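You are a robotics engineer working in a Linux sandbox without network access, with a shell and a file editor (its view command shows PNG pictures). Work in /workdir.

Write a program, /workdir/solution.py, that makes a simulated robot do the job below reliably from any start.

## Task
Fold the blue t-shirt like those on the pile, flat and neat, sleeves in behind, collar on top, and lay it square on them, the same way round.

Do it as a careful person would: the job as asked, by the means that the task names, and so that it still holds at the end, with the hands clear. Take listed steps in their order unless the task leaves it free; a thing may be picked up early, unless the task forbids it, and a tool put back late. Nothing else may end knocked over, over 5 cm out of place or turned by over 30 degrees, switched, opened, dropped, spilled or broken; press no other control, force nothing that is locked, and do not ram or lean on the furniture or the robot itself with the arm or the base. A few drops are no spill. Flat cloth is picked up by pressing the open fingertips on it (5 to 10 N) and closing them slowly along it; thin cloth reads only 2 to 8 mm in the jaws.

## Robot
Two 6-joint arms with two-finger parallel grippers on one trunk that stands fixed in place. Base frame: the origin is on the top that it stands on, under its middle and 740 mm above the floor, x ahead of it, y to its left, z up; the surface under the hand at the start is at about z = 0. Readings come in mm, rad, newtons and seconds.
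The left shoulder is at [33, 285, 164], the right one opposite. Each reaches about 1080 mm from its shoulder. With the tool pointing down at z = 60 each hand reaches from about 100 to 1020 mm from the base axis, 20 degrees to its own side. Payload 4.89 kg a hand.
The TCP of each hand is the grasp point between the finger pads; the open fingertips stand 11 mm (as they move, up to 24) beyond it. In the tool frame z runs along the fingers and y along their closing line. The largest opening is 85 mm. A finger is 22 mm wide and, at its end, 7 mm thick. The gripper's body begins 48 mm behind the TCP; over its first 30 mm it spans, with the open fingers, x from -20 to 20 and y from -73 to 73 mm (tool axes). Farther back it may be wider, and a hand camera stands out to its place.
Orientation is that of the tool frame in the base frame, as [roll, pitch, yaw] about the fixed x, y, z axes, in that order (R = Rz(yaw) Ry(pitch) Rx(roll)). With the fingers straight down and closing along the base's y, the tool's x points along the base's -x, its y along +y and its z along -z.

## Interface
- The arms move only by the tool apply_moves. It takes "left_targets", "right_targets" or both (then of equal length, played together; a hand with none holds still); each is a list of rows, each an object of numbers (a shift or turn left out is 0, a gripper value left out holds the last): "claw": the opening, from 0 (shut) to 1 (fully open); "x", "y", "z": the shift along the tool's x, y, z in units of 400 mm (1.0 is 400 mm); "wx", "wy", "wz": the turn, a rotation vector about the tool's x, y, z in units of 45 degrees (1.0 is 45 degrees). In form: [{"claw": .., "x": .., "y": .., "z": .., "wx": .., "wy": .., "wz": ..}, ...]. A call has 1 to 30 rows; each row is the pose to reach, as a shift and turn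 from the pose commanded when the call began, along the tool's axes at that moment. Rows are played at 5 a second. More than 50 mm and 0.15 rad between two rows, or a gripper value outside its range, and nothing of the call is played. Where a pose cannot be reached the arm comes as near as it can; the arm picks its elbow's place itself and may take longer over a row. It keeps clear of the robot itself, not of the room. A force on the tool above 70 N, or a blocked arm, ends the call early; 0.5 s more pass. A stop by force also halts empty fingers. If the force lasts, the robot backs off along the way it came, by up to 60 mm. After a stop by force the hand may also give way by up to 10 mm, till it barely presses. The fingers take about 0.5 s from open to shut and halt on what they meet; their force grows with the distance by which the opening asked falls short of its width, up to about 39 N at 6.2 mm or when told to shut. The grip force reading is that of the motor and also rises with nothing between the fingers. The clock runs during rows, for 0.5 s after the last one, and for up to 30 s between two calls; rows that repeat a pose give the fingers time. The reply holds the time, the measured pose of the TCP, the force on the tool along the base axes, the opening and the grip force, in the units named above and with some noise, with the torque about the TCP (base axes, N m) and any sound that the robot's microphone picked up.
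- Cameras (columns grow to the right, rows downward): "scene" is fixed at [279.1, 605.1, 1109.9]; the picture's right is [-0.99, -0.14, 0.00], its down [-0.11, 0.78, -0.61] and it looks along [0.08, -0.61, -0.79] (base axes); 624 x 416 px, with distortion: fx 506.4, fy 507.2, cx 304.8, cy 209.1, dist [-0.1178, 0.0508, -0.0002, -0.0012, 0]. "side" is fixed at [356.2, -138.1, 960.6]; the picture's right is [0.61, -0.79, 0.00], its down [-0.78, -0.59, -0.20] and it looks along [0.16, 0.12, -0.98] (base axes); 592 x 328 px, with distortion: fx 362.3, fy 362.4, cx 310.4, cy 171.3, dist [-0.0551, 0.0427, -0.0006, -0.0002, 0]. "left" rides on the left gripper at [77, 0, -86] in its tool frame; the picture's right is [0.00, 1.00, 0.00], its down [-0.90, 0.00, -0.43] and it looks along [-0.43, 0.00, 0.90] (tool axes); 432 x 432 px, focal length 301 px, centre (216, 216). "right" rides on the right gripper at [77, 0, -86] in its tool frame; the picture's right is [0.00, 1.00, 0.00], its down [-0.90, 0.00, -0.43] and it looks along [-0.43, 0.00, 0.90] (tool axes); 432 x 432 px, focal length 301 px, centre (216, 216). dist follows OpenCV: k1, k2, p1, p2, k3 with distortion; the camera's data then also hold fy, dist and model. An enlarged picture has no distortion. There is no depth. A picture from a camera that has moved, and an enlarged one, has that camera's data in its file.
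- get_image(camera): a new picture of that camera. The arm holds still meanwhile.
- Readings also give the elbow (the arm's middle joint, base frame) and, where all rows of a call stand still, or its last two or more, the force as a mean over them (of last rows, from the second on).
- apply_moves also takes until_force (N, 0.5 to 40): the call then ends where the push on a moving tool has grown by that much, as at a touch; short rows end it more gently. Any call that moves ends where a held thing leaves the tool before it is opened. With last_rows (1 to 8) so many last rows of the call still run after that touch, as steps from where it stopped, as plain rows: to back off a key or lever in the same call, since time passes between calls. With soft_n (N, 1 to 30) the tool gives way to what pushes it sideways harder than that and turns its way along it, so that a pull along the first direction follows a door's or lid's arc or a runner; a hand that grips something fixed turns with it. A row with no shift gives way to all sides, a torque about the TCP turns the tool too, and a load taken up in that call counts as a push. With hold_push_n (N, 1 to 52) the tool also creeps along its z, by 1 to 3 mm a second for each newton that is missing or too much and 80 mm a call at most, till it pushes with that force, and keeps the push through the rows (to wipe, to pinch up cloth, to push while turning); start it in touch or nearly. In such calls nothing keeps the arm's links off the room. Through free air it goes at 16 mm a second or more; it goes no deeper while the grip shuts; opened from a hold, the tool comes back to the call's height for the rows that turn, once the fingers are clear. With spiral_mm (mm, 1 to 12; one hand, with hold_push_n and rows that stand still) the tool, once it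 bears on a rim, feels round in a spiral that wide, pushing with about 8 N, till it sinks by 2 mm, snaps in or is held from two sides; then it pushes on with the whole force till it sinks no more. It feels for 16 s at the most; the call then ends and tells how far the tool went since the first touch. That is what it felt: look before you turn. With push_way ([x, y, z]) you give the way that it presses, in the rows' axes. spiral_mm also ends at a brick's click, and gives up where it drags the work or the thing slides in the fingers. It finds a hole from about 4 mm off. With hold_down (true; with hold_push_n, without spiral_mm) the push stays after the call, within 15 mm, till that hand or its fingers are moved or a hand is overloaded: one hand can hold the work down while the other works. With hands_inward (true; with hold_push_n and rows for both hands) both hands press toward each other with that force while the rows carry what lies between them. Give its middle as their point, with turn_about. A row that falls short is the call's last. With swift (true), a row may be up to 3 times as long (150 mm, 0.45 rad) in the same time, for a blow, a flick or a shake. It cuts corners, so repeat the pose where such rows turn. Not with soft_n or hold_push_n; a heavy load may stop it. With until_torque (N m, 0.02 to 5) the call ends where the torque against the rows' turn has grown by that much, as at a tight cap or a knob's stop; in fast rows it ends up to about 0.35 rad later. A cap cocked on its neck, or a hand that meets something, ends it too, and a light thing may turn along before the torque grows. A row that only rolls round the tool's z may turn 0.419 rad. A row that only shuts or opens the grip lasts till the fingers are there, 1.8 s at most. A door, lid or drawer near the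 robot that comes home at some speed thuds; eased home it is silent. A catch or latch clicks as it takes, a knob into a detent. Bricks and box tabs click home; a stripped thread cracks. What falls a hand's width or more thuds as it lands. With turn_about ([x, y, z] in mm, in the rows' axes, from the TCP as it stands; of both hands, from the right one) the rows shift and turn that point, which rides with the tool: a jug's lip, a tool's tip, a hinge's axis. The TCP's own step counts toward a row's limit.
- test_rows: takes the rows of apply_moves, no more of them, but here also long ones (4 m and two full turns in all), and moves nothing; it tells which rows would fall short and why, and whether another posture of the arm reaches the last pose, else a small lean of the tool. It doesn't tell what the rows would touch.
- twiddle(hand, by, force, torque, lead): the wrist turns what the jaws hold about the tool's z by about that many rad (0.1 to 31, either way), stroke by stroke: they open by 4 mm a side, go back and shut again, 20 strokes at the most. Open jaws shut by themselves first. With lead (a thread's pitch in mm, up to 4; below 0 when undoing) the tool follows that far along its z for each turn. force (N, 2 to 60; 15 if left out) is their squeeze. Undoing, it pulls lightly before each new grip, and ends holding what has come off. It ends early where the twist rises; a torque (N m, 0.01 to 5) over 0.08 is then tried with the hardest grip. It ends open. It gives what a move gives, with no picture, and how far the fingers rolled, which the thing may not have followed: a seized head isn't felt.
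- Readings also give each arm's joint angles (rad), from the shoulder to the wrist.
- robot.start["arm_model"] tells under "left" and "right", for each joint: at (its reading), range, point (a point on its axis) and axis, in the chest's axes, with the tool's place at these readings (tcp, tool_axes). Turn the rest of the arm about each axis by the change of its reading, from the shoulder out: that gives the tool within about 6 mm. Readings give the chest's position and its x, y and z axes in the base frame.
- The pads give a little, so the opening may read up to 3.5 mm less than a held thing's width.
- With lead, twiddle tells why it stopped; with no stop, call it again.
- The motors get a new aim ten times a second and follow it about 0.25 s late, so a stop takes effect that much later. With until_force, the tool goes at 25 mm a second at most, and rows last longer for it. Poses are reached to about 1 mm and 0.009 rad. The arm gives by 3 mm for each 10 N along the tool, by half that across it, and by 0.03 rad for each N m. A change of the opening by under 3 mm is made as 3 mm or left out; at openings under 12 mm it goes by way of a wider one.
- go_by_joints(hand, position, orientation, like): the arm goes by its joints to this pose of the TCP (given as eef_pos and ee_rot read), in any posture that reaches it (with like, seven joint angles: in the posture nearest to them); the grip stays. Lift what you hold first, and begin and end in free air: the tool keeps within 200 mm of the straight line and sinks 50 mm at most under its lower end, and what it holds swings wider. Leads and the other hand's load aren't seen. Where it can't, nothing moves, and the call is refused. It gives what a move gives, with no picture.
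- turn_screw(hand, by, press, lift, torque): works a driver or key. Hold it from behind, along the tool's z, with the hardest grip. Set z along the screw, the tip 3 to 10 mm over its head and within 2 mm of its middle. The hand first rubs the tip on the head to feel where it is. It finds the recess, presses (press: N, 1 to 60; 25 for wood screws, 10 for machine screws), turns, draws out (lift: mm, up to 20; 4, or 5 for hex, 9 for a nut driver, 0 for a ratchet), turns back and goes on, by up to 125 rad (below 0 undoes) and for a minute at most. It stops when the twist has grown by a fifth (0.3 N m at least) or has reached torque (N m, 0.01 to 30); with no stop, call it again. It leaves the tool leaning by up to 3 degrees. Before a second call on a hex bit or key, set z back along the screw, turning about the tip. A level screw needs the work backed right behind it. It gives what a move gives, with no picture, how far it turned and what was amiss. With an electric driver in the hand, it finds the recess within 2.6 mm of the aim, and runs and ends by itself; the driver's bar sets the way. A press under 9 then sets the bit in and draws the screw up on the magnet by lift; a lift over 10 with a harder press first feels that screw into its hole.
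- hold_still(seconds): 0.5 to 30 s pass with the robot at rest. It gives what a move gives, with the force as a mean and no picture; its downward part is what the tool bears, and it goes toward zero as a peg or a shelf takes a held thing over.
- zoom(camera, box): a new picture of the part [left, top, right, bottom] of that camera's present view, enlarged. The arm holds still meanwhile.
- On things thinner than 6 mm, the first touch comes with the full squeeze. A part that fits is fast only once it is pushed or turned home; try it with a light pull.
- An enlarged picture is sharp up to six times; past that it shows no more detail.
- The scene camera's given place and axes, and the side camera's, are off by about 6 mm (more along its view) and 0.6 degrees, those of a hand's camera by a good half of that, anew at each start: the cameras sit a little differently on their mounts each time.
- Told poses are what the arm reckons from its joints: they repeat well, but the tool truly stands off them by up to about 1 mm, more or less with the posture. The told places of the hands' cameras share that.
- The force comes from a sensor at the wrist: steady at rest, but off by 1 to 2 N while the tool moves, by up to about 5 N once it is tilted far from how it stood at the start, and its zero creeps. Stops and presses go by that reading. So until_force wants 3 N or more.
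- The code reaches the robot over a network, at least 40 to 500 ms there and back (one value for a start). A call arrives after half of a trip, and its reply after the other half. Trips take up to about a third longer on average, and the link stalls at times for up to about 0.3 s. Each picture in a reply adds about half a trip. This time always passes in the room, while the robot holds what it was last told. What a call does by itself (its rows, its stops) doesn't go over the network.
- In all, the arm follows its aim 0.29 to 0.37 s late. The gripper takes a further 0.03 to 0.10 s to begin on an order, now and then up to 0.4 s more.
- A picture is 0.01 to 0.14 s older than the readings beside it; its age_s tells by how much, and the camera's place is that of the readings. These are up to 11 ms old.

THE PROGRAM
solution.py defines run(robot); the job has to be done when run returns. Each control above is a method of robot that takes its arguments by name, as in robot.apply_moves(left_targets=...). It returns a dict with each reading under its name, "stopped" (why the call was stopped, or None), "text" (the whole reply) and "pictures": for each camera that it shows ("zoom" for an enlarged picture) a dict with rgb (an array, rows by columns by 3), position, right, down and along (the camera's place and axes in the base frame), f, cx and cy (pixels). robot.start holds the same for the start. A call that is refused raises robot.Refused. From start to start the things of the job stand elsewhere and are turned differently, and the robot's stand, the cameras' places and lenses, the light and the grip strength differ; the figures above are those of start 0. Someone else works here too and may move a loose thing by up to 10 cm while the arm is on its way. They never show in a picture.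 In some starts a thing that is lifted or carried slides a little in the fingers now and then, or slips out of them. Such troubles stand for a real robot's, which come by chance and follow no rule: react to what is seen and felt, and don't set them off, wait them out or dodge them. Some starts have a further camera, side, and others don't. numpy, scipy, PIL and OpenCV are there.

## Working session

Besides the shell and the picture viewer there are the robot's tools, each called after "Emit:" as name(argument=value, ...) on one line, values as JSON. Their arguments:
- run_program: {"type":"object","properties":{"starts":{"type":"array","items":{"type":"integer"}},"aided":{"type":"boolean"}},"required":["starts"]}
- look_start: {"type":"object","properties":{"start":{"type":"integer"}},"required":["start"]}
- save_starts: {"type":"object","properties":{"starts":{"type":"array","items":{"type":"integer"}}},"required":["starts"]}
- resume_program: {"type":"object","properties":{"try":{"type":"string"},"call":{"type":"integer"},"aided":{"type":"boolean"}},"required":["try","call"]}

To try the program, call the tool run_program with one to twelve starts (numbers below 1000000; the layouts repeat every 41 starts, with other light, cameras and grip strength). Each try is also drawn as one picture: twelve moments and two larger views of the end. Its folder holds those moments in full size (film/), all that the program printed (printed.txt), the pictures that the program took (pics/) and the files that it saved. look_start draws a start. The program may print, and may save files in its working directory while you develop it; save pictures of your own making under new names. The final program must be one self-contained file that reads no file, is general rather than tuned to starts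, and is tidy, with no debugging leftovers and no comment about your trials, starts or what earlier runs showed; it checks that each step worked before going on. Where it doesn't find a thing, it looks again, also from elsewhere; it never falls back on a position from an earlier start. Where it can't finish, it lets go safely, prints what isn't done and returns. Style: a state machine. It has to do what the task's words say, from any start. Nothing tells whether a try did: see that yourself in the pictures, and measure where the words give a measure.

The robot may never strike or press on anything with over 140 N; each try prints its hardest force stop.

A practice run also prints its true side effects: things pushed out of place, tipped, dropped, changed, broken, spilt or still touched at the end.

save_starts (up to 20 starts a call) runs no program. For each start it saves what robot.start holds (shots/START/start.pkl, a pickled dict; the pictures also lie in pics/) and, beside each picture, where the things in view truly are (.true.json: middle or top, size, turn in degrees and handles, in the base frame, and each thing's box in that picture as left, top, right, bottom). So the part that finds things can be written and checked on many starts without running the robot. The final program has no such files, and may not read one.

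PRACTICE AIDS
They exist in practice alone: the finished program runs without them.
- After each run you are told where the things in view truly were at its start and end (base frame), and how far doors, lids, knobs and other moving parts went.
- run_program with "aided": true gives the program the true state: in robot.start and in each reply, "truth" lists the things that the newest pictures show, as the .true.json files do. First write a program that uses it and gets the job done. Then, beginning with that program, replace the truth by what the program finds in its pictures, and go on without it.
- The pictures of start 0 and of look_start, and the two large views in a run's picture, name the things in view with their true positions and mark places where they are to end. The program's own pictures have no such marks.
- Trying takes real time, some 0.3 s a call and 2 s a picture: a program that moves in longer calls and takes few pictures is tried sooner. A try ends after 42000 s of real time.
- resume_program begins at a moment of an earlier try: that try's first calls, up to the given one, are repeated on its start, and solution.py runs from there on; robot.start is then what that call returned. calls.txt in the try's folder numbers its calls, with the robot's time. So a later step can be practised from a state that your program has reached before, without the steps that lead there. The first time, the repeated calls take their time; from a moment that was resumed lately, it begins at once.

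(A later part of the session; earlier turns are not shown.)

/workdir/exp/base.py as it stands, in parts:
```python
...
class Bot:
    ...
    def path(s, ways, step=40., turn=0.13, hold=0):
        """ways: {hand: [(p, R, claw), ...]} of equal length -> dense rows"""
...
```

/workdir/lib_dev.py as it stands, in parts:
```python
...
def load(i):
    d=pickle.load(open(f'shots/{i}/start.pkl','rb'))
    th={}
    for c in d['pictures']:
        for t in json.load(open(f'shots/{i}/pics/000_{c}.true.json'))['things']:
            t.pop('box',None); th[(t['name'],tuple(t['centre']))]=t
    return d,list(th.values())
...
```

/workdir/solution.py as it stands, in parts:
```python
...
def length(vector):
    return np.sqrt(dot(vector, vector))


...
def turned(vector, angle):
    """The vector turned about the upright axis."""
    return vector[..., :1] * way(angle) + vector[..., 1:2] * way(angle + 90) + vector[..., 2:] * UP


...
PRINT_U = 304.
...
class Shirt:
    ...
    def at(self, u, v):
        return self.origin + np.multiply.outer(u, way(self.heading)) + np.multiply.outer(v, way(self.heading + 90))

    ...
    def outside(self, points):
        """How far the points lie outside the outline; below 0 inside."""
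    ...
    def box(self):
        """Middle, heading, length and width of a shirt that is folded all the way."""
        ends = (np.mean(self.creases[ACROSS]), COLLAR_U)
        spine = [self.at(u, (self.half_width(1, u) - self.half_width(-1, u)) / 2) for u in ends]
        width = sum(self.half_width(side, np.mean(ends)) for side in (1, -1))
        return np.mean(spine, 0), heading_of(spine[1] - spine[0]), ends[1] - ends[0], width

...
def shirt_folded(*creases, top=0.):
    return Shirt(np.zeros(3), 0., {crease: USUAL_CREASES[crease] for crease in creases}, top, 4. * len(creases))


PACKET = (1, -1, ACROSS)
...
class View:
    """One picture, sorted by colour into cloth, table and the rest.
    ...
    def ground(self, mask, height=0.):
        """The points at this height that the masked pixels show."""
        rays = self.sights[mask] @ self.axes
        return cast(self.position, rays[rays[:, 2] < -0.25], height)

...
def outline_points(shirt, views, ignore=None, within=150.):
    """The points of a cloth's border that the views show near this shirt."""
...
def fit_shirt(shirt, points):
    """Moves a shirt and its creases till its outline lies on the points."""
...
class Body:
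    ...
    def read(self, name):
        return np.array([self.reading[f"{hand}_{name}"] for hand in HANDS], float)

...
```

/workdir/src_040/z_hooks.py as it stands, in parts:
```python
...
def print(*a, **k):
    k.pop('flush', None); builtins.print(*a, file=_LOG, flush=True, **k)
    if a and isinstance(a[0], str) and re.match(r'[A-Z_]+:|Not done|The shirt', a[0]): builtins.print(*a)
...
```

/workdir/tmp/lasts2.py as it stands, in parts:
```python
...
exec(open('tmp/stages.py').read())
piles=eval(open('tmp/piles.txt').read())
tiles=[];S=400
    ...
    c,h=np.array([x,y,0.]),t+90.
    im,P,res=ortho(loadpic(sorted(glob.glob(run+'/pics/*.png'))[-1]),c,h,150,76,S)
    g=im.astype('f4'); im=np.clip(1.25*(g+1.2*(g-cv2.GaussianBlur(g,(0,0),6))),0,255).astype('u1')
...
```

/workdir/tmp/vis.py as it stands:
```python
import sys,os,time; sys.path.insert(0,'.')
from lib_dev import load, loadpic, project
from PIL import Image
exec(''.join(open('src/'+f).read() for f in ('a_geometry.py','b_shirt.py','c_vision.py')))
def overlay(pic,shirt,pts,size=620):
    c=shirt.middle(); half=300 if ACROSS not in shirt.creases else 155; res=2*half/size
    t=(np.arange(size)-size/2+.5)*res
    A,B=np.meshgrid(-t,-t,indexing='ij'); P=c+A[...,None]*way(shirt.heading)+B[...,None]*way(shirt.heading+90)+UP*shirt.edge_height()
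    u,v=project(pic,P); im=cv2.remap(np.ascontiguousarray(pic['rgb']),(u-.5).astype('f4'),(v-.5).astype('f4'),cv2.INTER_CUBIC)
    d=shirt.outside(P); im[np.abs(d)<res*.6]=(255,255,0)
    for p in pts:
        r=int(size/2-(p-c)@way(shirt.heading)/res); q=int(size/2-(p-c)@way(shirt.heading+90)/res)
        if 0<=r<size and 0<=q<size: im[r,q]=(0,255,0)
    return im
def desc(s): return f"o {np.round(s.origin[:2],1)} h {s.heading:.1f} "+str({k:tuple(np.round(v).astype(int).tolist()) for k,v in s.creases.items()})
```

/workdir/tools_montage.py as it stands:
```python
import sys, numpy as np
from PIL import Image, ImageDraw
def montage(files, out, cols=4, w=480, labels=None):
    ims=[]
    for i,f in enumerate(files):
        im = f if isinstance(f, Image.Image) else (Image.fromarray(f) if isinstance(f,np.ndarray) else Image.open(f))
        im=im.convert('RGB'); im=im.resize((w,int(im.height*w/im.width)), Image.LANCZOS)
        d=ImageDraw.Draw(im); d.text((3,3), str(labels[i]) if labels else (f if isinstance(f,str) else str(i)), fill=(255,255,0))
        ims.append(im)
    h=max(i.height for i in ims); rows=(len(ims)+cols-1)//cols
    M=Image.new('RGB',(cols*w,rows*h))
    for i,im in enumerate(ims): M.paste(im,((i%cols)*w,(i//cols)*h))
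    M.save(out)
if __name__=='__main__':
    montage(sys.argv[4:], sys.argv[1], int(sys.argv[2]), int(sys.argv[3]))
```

View /workdir/tmp/m1.png

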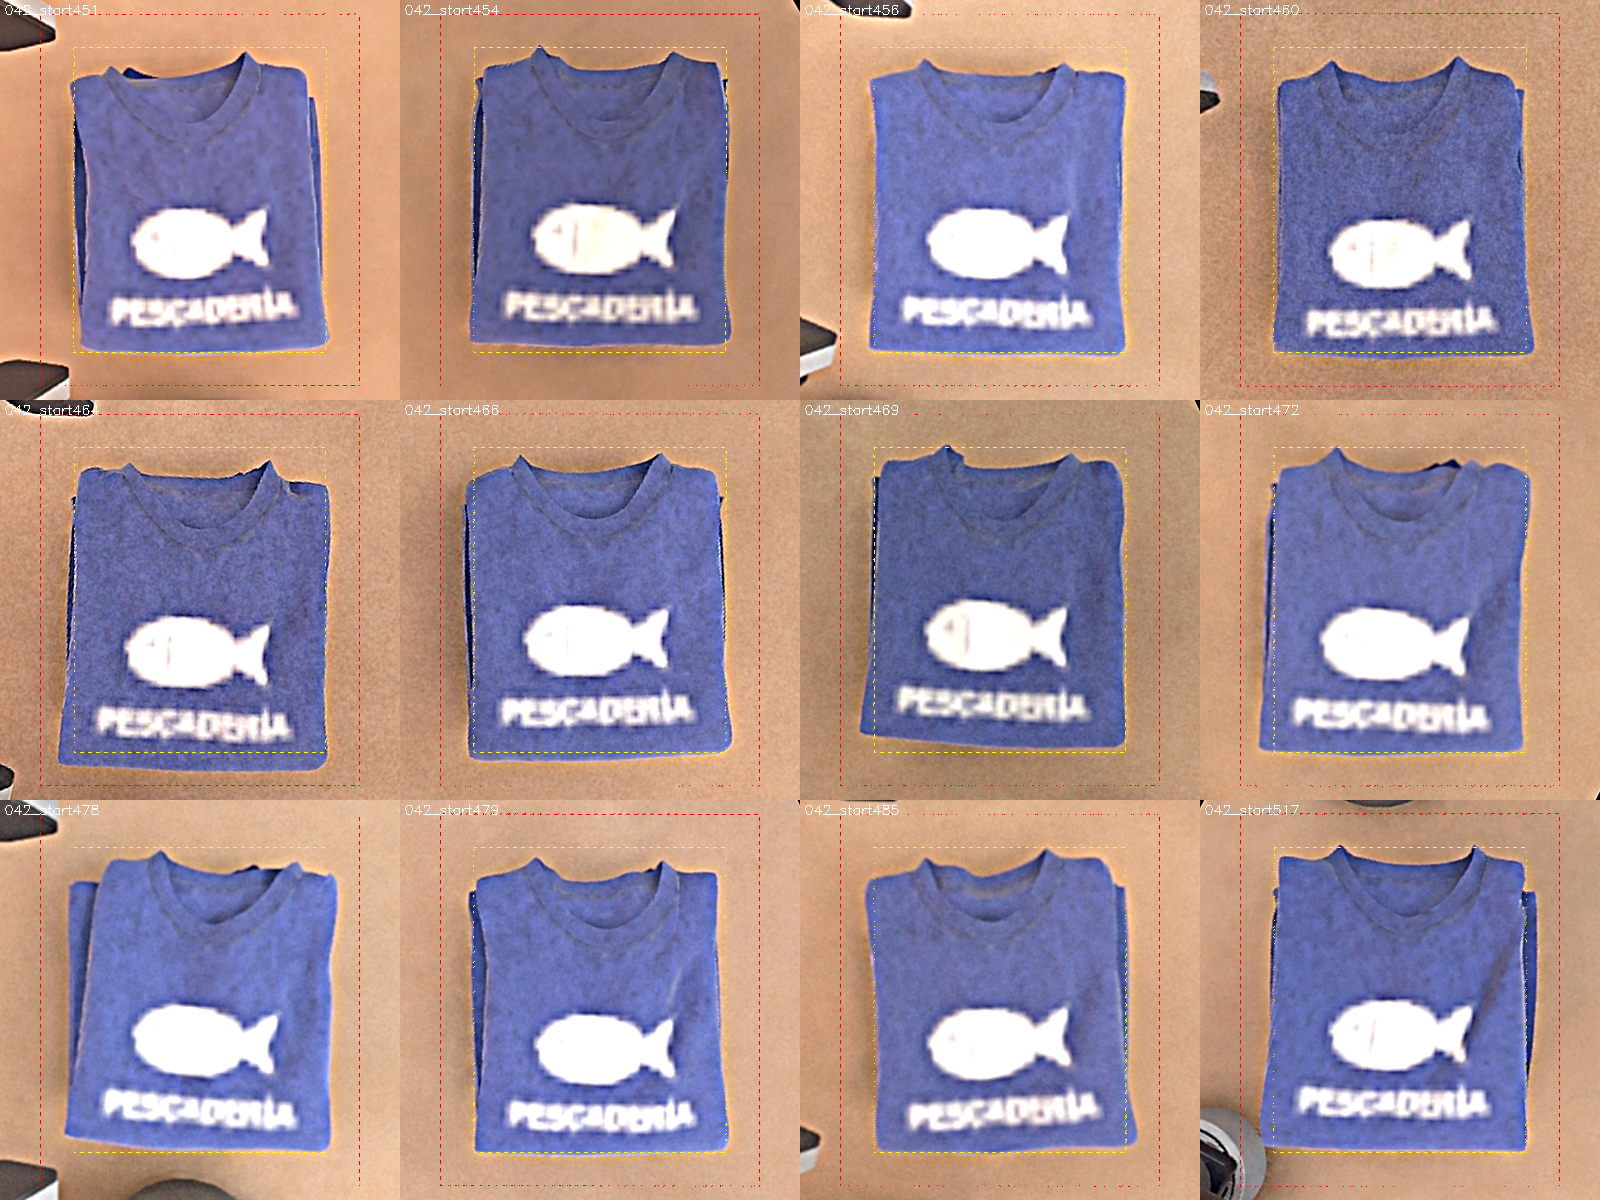

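View /workdir/runs/042_start517/film.png

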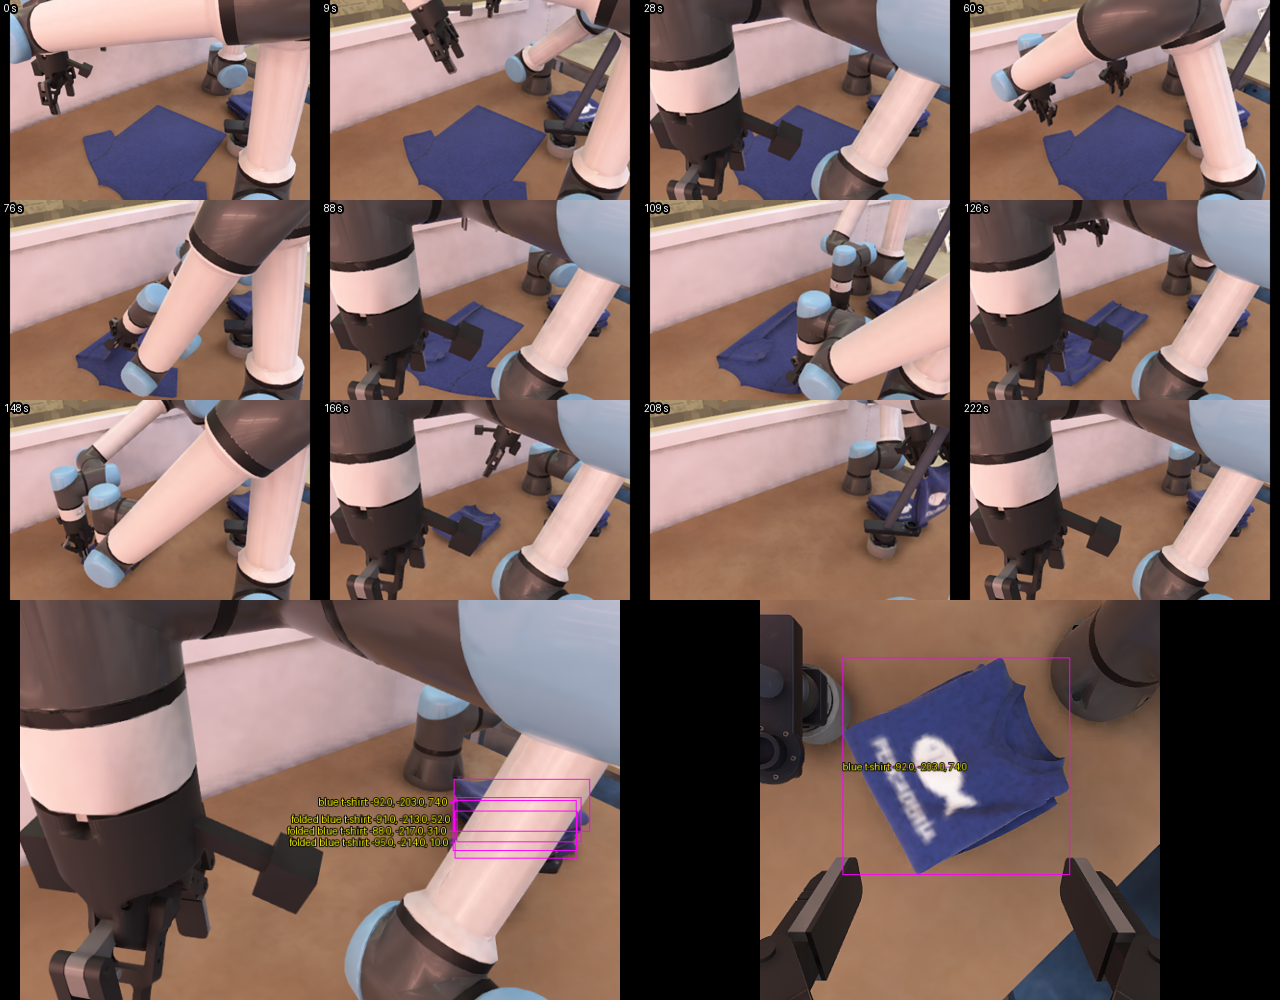

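```bash
cd /workdir && export OMP_NUM_THREADS=1 && cat > tmp/ver.py <<'EOF'
import sys,glob,json,numpy as np,cv2
from PIL import Image
sys.path.insert(0,'.')
from solution import *
piles=eval(open('tmp/piles.txt').read())
def loadpic(f):
    d=json.load(open(f[:-4]+'.json')); d['rgb']=np.array(Image.open(f).convert('RGB')); return d
for run in sorted(r for a in sys.argv[1:] for r in glob.glob('runs/'+a)):
    x,y,t=piles[int(run.split('start')[1])]
    pic=loadpic(sorted(glob.glob(run+'/pics/*.png'))[-1]); view=View(pic)
    pile=replace(shirt_folded(*PACKET,top=62.),heading=t+90.)
    pile=replace(pile,origin=pile.origin-pile.middle()+(x,y,0))
    stack=replace(pile,top=90.)
    middle, heading, size, _ = stack.box()
    halves = size / 2, 95
    edges = outline_points(stack, [view])
    res=fit_shirt(stack, edges).outside(edges)
    sq=(np.abs(turned(edges - middle, -heading)[:, :2]) - halves).max(1)
    prints = [view.ground(mask, stack.top).mean(0) - stack.at(PRINT_U, 0) for mask in view.prints()]
    print(run[5:],len(edges),'neat %.1f'%np.percentile(np.abs(res),98),'square %.1f'%np.percentile(sq,99),'far',(res>25).sum(),[round(float(length(p[:2]))) for p in prints])
    if '517' in run:
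        im=pic['rgb'].copy(); im2=im.copy(); im2[view.cloth]=(0,255,255); im2[view.border]=(255,0,0)
        Image.fromarray(cv2.resize(np.hstack([im,im2]),None,fx=1.7,fy=1.7,interpolation=0)).save('tmp/m2.png')
EOF
python3 tmp/ver.py '041*' '042*'
```

```text
041_start411 1207 neat 4.9 square 2.5 far 0 [2, 50]
041_start417 1281 neat 4.8 square 3.5 far 0 [7, 41]
041_start420 1344 neat 5.5 square 2.7 far 0 [13, 38]
041_start421 1182 neat 6.6 square 6.9 far 0 [6, 45]
041_start424 1288 neat 4.9 square 1.0 far 0 [8, 41]
041_start429 1148 neat 3.3 square 5.0 far 0 [5, 45]
041_start433 1292 neat 5.6 square 2.3 far 0 [9, 40]
041_start435 1158 neat 4.6 square 3.5 far 0 [6, 45]
041_start440 1278 neat 4.9 square 5.4 far 0 [7, 51]
041_start442 1348 neat 4.0 square 13.8 far 0 [6, 54]
041_start447 1336 neat 3.8 square 2.4 far 0 [6, 46]
041_start449 1216 neat 4.7 square 3.7 far 0 [4, 48]
042_start451 1297 neat 4.5 square 2.0 far 0 [6, 44]
042_start454 1210 neat 3.9 square 1.7 far 0 [6, 43]
042_start456 1346 neat 5.2 square 3.4 far 0 [7, 46]
042_start460 1300 neat 3.5 square 6.1 far 0 [5, 53]
042_start464 1390 neat 5.0 square 14.8 far 0 [7, 55]
042_start466 1302 neat 3.4 square 8.1 far 0 [9, 44]
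042_start469 1256 neat 4.8 square 8.5 far 0 [11, 42]
042_start472 1282 neat 4.8 square 9.6 far 0 [9, 48]
042_start478 1388 neat 4.6 square 7.0 far 0 [5, 44]
042_start479 1266 neat 4.7 square 3.8 far 0 [1, 50]
042_start485 1326 neat 5.7 square 6.1 far 0 [7, 45]
042_start517 1311 neat 8.4 square 50.5 far 19 [9, 40]
```

View /workdir/tmp/m2.png

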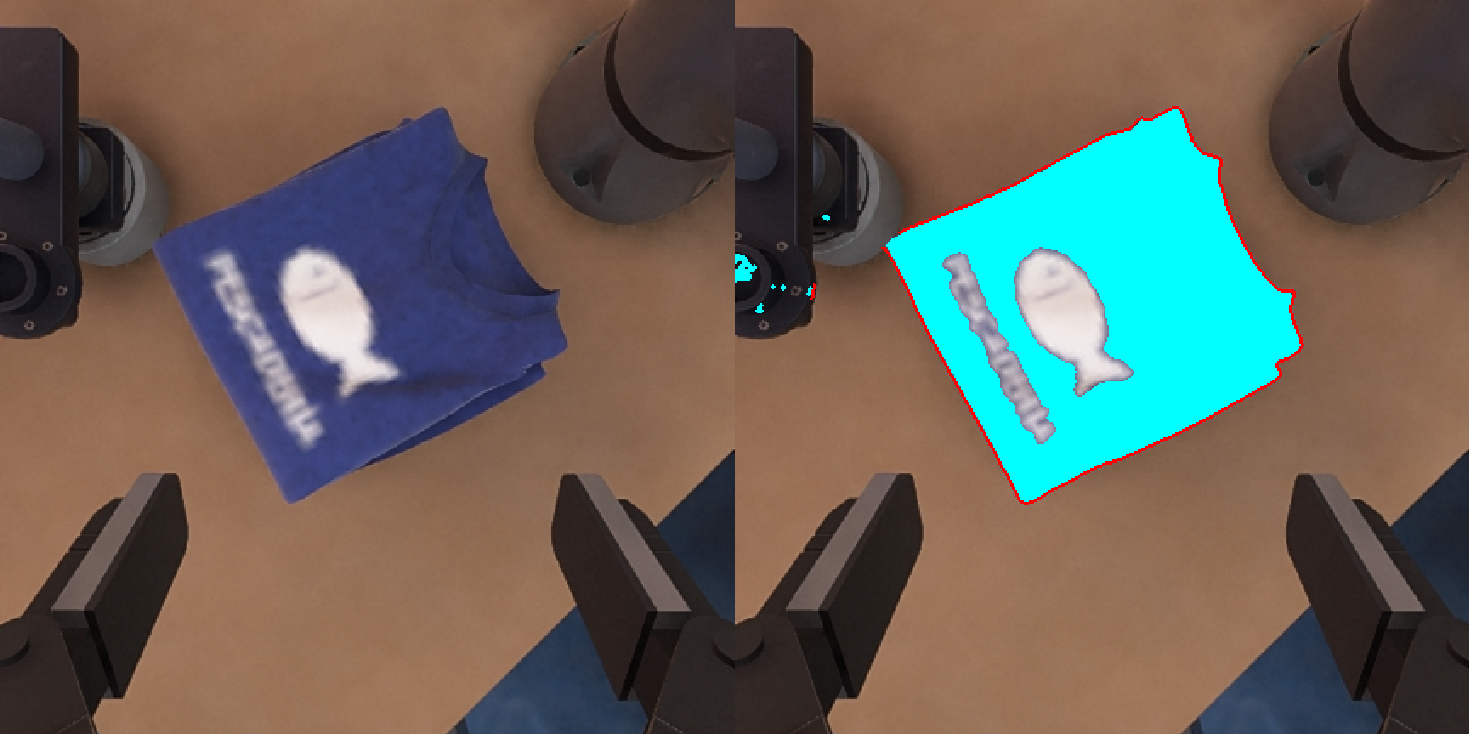

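```bash
cd /workdir && export OMP_NUM_THREADS=1 && ls runs/042_start478/pics/*.png | tail -9; ls runs/041_start435/pics/*.png | tail -9; python3 tools_montage.py tmp/m1.png 4 400 $(ls runs/042_start478/pics/*.png | tail -8 | sed -n '1p;4p;5p;8p') $(ls runs/041_start435/pics/*.png | tail -8 | sed -n '1p;4p;5p;8p'); tail -22 runs/042_start478/calls.txt | cut -c1-260
```

```text
runs/042_start478/pics/062_right.png
runs/042_start478/pics/077_right.png
runs/042_start478/pics/082_left.png
runs/042_start478/pics/083_right.png
runs/042_start478/pics/100_right.png
runs/042_start478/pics/104_right.png
runs/042_start478/pics/112_left.png
runs/042_start478/pics/113_right.png
runs/042_start478/pics/130_right.png
runs/041_start435/pics/060_right.png
runs/041_start435/pics/075_right.png
runs/041_start435/pics/079_left.png
runs/041_start435/pics/080_right.png
runs/041_start435/pics/095_right.png
runs/041_start435/pics/098_right.png
runs/041_start435/pics/103_left.png
runs/041_start435/pics/104_right.png
runs/041_start435/pics/121_right.png
81 197.7 s apply_moves
82 201.5 s apply_moves
83 202.0 s test_rows
84 212.9 s apply_moves
85 213.5 s test_rows
86 214.0 s get_image
87 214.8 s get_image
88 216.9 s apply_moves
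89 218.7 s apply_moves
90 221.6 s apply_moves
91 223.2 s apply_moves
92 227.3 s apply_moves
93 231.3 s apply_moves
94 234.8 s hold_still
95 238.5 s apply_moves
96 240.1 s apply_moves
97 242.5 s apply_moves
98 244.1 s apply_moves
99 245.6 s apply_moves
100 251.0 s apply_moves
101 252.6 s hold_still
102 253.1 s get_image
```

View /workdir/tmp/m1.png

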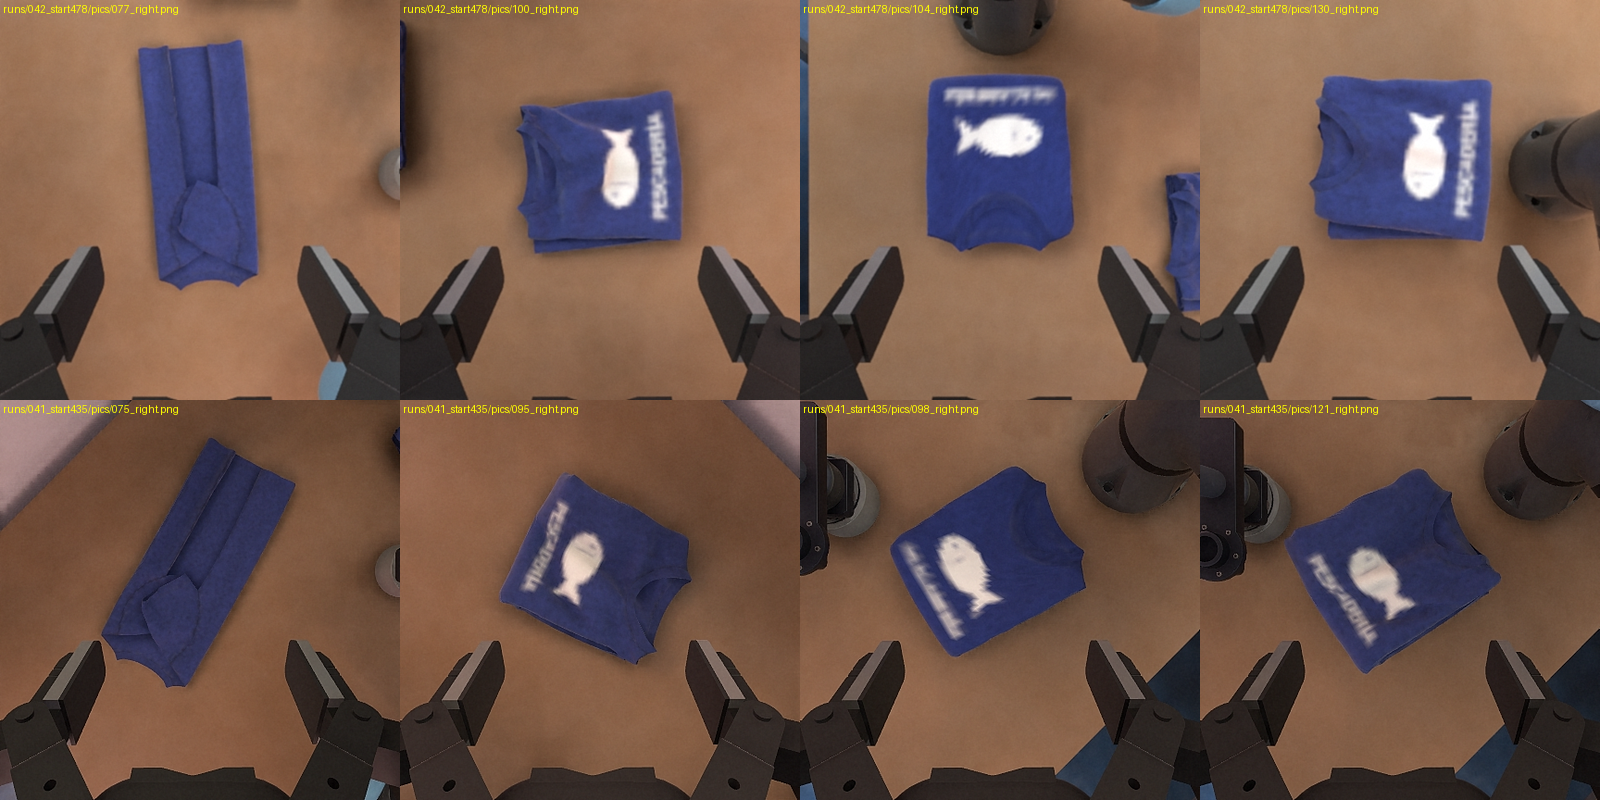

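```bash
cd /workdir && export OMP_NUM_THREADS=1 && for d in runs/*_start*; do n=${d##*start}; if [ $((n % 41)) = 27 ]; then echo $d $(ls $d/pics/*.png 2>/dev/null | wc -l); fi; done; cat tmp/stages.py | head -40; cat src/z_hooks.py | head -80
```

```text
runs/019_start27 0
runs/021_start109 28
runs/023_start232 29
runs/040_start396 28
runs/042_start478 28
"""stages.py run_glob...: top views of the inspections and the end, one row a try"""
import sys,glob,re,json,os
ARGS=sys.argv[1:]
exec(open('tmp/vis.py').read())
def pictures(run):
    files=[f for f in sorted(glob.glob(run+'/pics/*.png')) if '/000_' not in f]
    txt=open(run+('/dev.log' if os.path.exists(run+'/dev.log') else '/printed.txt')).read().splitlines()
    out=[];k=0;state=None;last=None
    for l in txt:
        if l.startswith('== '): state=l[3:]
        if re.match(r'\s+\[\d+\] look',l):
            if k<len(files): out.append([state,files[k],None]); k+=1
        m=re.match(r'\s+(shirt|pile) o \[(.*?)\] h (\S+) (\{.*?\})',l)
        if m and out:
            top=float(l.split('top ')[1]) if 'top ' in l else 0.
            out[-1][2]=Shirt(np.append(np.array(m[2].split(),float),0),float(m[3]),eval(m[4]),top)
    return out
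def ortho(pic,c,heading,half,z,size):
    res=2*half/size; t=(np.arange(size)-size/2+.5)*res
    A,B=np.meshgrid(-t,-t,indexing='ij'); P=c*[1,1,0]+A[...,None]*way(heading)+B[...,None]*way(heading+90)+UP*z
    u,v=project(pic,P); im=cv2.remap(np.ascontiguousarray(pic['rgb']),(u-.5).astype('f4'),(v-.5).astype('f4'),cv2.INTER_CUBIC)
    return (255*(im/255.)**.75).astype(np.uint8),P,res
if __name__=='__main__':
    rows=[];S=440
    for run in sorted(r for a in ARGS for r in glob.glob('runs/'+a)):
        L=pictures(run); tiles=[]
        pile=[s for st,f,s in L if s is not None and s.top][-1]
        for st,f,s in L:
            if st=='inspect' and s is not None and s.creases:
                im,P,res=ortho(loadpic(f),s.middle(),s.heading,150 if ACROSS in s.creases else 260,s.edge_height(),S)
            elif st=='verify':
                s=pile; im,P,res=ortho(loadpic(f),s.middle(),s.heading,150,78,S)
            else: continue
            im[(np.abs(s.outside(P))<res*.5)&((np.indices((S,S)).sum(0)//4)%2==0)]=(255,255,0)
            cv2.putText(im,run[5:]+' '+f.split('/')[-1][:3],(4,14),0,.45,(255,255,255),1); tiles.append(im)
        tiles=tiles[-4:]; rows.append(np.hstack(tiles+[np.zeros((S,S,3),np.uint8)]*(4-len(tiles))))
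    Image.fromarray(np.vstack(rows)).save('tmp/m1.png')


# ================================================================ development hooks
import time, builtins
_LOG = open('dev.log', 'w')
def print(*a, **k):
    k.pop('flush', None); builtins.print(*a, file=_LOG, flush=True, **k)
    if a and isinstance(a[0], str) and re.match(r'[A-Z_]+:|Not done|The shirt', a[0]): builtins.print(*a)
_T0 = time.time()
_N = [0]
np.set_printoptions(precision=1, suppress=True, linewidth=200)
def _desc(s):
    if s is None: return None
    out = f"o {s.origin[:2]} h {wrap(s.heading):.1f} " + str({k: tuple(np.round(v).astype(int).tolist()) for k, v in s.creases.items()})
    if ACROSS in s.creases:
        m, h, l, w = s.box(); out += f" box {m[:2]} {h:.1f} {l:.0f}x{w:.0f} top {s.top:.1f}"
    return out
def _truth(rep, piles=False):
    tr = rep.get("truth")
    if not tr: return
    for t in (tr["things"] if isinstance(tr, dict) and "things" in tr else tr):
        if t.get("name") == "blue t-shirt":
            print("      TRUTH", {k: np.array(t[k]).astype(int).tolist() for k in ("corners", "top_z", "neck") if k in t})
        elif piles: print("      TRUTH", t.get("centre"), t.get("yaw"))
_call, _look = Body.call, Body.look
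def call(self, stances, openings, options):
    _N[0] += 1
    try: return _call(self, stances, openings, options)
    finally:
        err = self.read("eef_pos") - tool_frames(stances)[0][-1]; st = self.stance()
        print(f"  [{_N[0]}] t={self.reading['t']} w={time.time()-_T0:.0f} n={len(stances)} {'P' if options else ''} L{st[0].round().astype(int)} R{st[1].round().astype(int)} err {err[0]}{err[1]} open {self.read('opening')} Fz {self.read('ft_force')[:, 2]}", flush=True)
        extra = [l for l in self.reading["text"].splitlines() if l.split(":")[0] not in self.robot.start and l.strip() and "joints allow a turn" not in l]
        if extra: print("      TEXT", [l[:330] for l in extra[:3]])
def look(self, camera):
    _N[0] += 1
    rep = self.robot.get_image(camera=camera); self.last_image = rep
    print(f"  [{_N[0]}] look {camera} w={time.time()-_T0:.0f}", flush=True)
    return View(rep["pictures"][camera], self.mounts.get(camera, np.zeros(6)))
Body.call, Body.look = call, look
def _wrap(name):
    f = getattr(Job, name)
    def g(self):
        print(f"== {name}", flush=True)
        state = f(self)
        if name in ("survey", "measure_pile", "stack"): print("   pile", _desc(self.pile))
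        if name in ("survey", "inspect"): print("   shirt", _desc(self.shirt))
        if name == "calibrate": print("   mounts", {h: np.round(m, 2).tolist() for h, m in self.body.mounts.items()})
        if name == "inspect": print("   misfit", np.percentile(self.shirt.outside(self.edges), [0.5, 5, 50, 95, 99.5]))
        if name in ("inspect", "verify", "measure_pile"): _truth(self.body.last_image, name != "inspect")
        return state
    setattr(Job, name, g)
for _n in "survey calibrate measure_pile inspect fold_side fold_across stack verify recover".split(): _wrap(_n)
_handling = Planner.handling
def handling(self, *a, **k):
    p = _handling(self, *a, **k); print(f"   plan cost {p.cost:.0f} margin {p.margin:.0f} senses {p.senses}"); return p
Planner.handling = handling
_differs = Chart.differs_from
def differs(self, other, near):
    a = _differs(self, other, near); print("   close-up clash", a); return a
Chart.differs_from = differs
def reaches(self, path, openings):
    picks = np.unique(np.linspace(0, len(path) - 1, 30).round().astype(int))
    try: text = self.robot.test_rows(**self.targets(path[picks], openings[picks]))["text"]
    except self.robot.Refused as e: text = "refused " + str(e)
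    _N[0] += 1
    if "every row" not in text: print("   TEST", text[:400])
    return "fall short" not in text
Body.reaches = reaches
VARIANT = {}
_run = run
def run(robot):
    key = int(round(robot.start["left_eef_pos"][0] * 10))
    VARIANT.update(choose(key)); print("VARIANT", VARIANT)
    _run(robot)
_carry = Job.carry
def carry(self, held, handling):
    self.body.pile_middle = self.pile.middle()
    return _carry(self, held, handling)
Job.carry = carry
_wait = Body.wait
```

View /workdir/runs/042_start478/film.png

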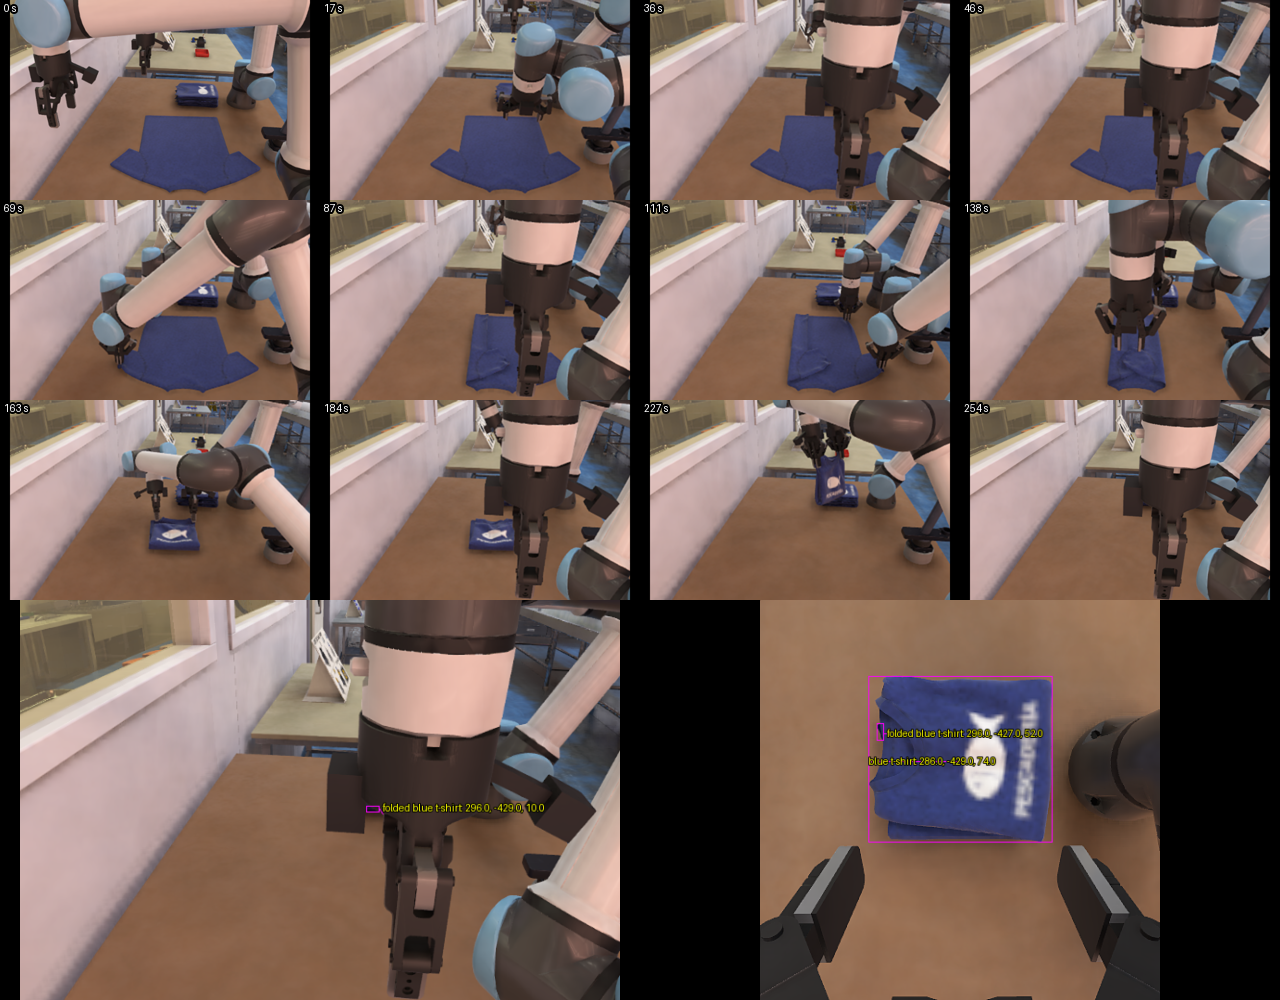

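```bash
cd /workdir && export OMP_NUM_THREADS=1 && python3 tmp/stages.py 021_start109 023_start232 040_start396 && sed -n '/== fold_across/,/== stack/p' runs/040_start396/dev.log | cut -c1-230
```

```text
== fold_across
   plan cost 70 margin 9 senses [-1  1]
   plan cost 61 margin 9 senses [1 1]
   plan cost 41 margin 9 senses [-1  1]
  [61] t=131.8 w=779 n=14  L[386 333 260   1   0  -1] R[337 122 260   6   0 138] err [-0.2  0.3  0.3][ 0.4 -0.6 -0.5] open [33.6 33.6] Fz [0.1 0.6]
  [62] t=135.7 w=781 n=14  L[443 184  72   1   0 -92] R[290 178  72 -13   0  95] err [ 1.  -1.1  0.7][0.1 0.8 0.8] open [33.6 33.6] Fz [0.1 0.2]
  [64] look left w=782
  [65] look right w=783
   close-up clash 0.0
  [66] t=138.9 w=791 n=3  L[444 186   7  -4   0 -91] R[290 178   6  -7   0  95] err [0.5 0.2 0.5][ 0.1 -0.1 -0.2] open [33.6 33.6] Fz [1.  1.2]
  [67] t=140.6 w=822 n=3 P L[444 187   4  -4   0 -91] R[290 178   4  -7   0  95] err [-0.1  0.6 -2.9][ 0.   0.3 -2.1] open [33.9 33.9] Fz [4.3 6.8]
      TEXT ['left_mean force: [0.31, -1.08, 2.91]', 'right_mean force: [-0.19, -0.3, 5.05]']
  [68] t=147.8 w=1014 n=7 P L[444 172   5  -3   0 -91] R[292 164   5  -7   0  95] err [-0.4  0.2 -0.9][ 1.2  0.9 -0.1] open [4.5 5.8] Fz [6.8 6.8]
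  [69] t=149.2 w=1043 n=2  L[443 161  40  -3   1 -88] R[291 152  40  -6  -6  94] err [-0.6 -0.3 -3.5][-0.9 -0.8 -3.6] open [3.5 5.1] Fz [-0.2 -0.2]
  [70] t=153.8 w=1127 n=18  L[ 472 -200   60   -3   32  -86] R[ 319 -208   62   -5  -30   95] err [ 0.4 -0.3 -1.1][-0.3 -0.3  0.4] open [3.5 4.8] Fz [1.9 0. ]
  [71] t=155.3 w=1162 n=2  L[ 472 -207   22   -1   33  -87] R[ 321 -215   22   -3  -29   96] err [0.1 0.6 0.5][ 0.8  0.2 -0. ] open [3.5 4.8] Fz [2.2 0.8]
  [72] t=158.4 w=1222 n=7  L[ 473 -218   22   -2    7  -87] R[ 321 -226   22   -4   -5   95] err [ 0.2 -0.7  0.2][ 0.4 -0.3 -0.3] open [34.9 35.2] Fz [0.6 0.2]
      TEXT ['left_mean force: [-0.04, -0.16, 0.29]', 'right_mean force: [-0.03, 0.13, 0.04]']
  [73] t=160.2 w=1251 n=3  L[ 476 -258   21   -2    7  -87] R[ 323 -266   22   -3   -6   95] err [ 0.1  0.2 -0.8][-0.4  0.1  0.2] open [34.9 35.2] Fz [ 0.2 -0.2]
  [74] t=161.6 w=1265 n=2  L[ 476 -258   92   -1    7  -86] R[ 323 -266   93   -3   -7   95] err [0.1 0.1 0.1][-0.8 -0.3  0.3] open [34.9 35.2] Fz [-0.2 -0.3]
== inspect
  [75] t=165.2 w=1268 n=13  L[403 111 260  -1   4   2] R[ 390 -200  225   11   -3   93] err [-0.6 -0.1  0.5][ 0.8  0.5 -0.6] open [85.1 85.1] Fz [0.3 0.3]
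  [76] t=168.9 w=1270 n=13  L[331 479 330   0   0  90] R[ 456 -135  248   26    0   90] err [ 0.6 -0.4  0.1][-0.1  0.6  0.2] open [85.1 85.1] Fz [-0.3  0.2]
  [78] look right w=1272
   shirt o [363.2 197.3] h -85.1 {1: (101, 91), -1: (93, 99), 0: (229, 226)} box [ 389.7 -141.4] -86.1 224x190 top 0.0
   misfit [-3.5 -2.3 -0.   2.2  3.4]
      TRUTH {'corners': [[490, -226, 13], [478, -28, 21], [290, -46, 5], [300, -235, 9]], 'top_z': 38, 'neck': [402, -237, 13]}
== stack
```

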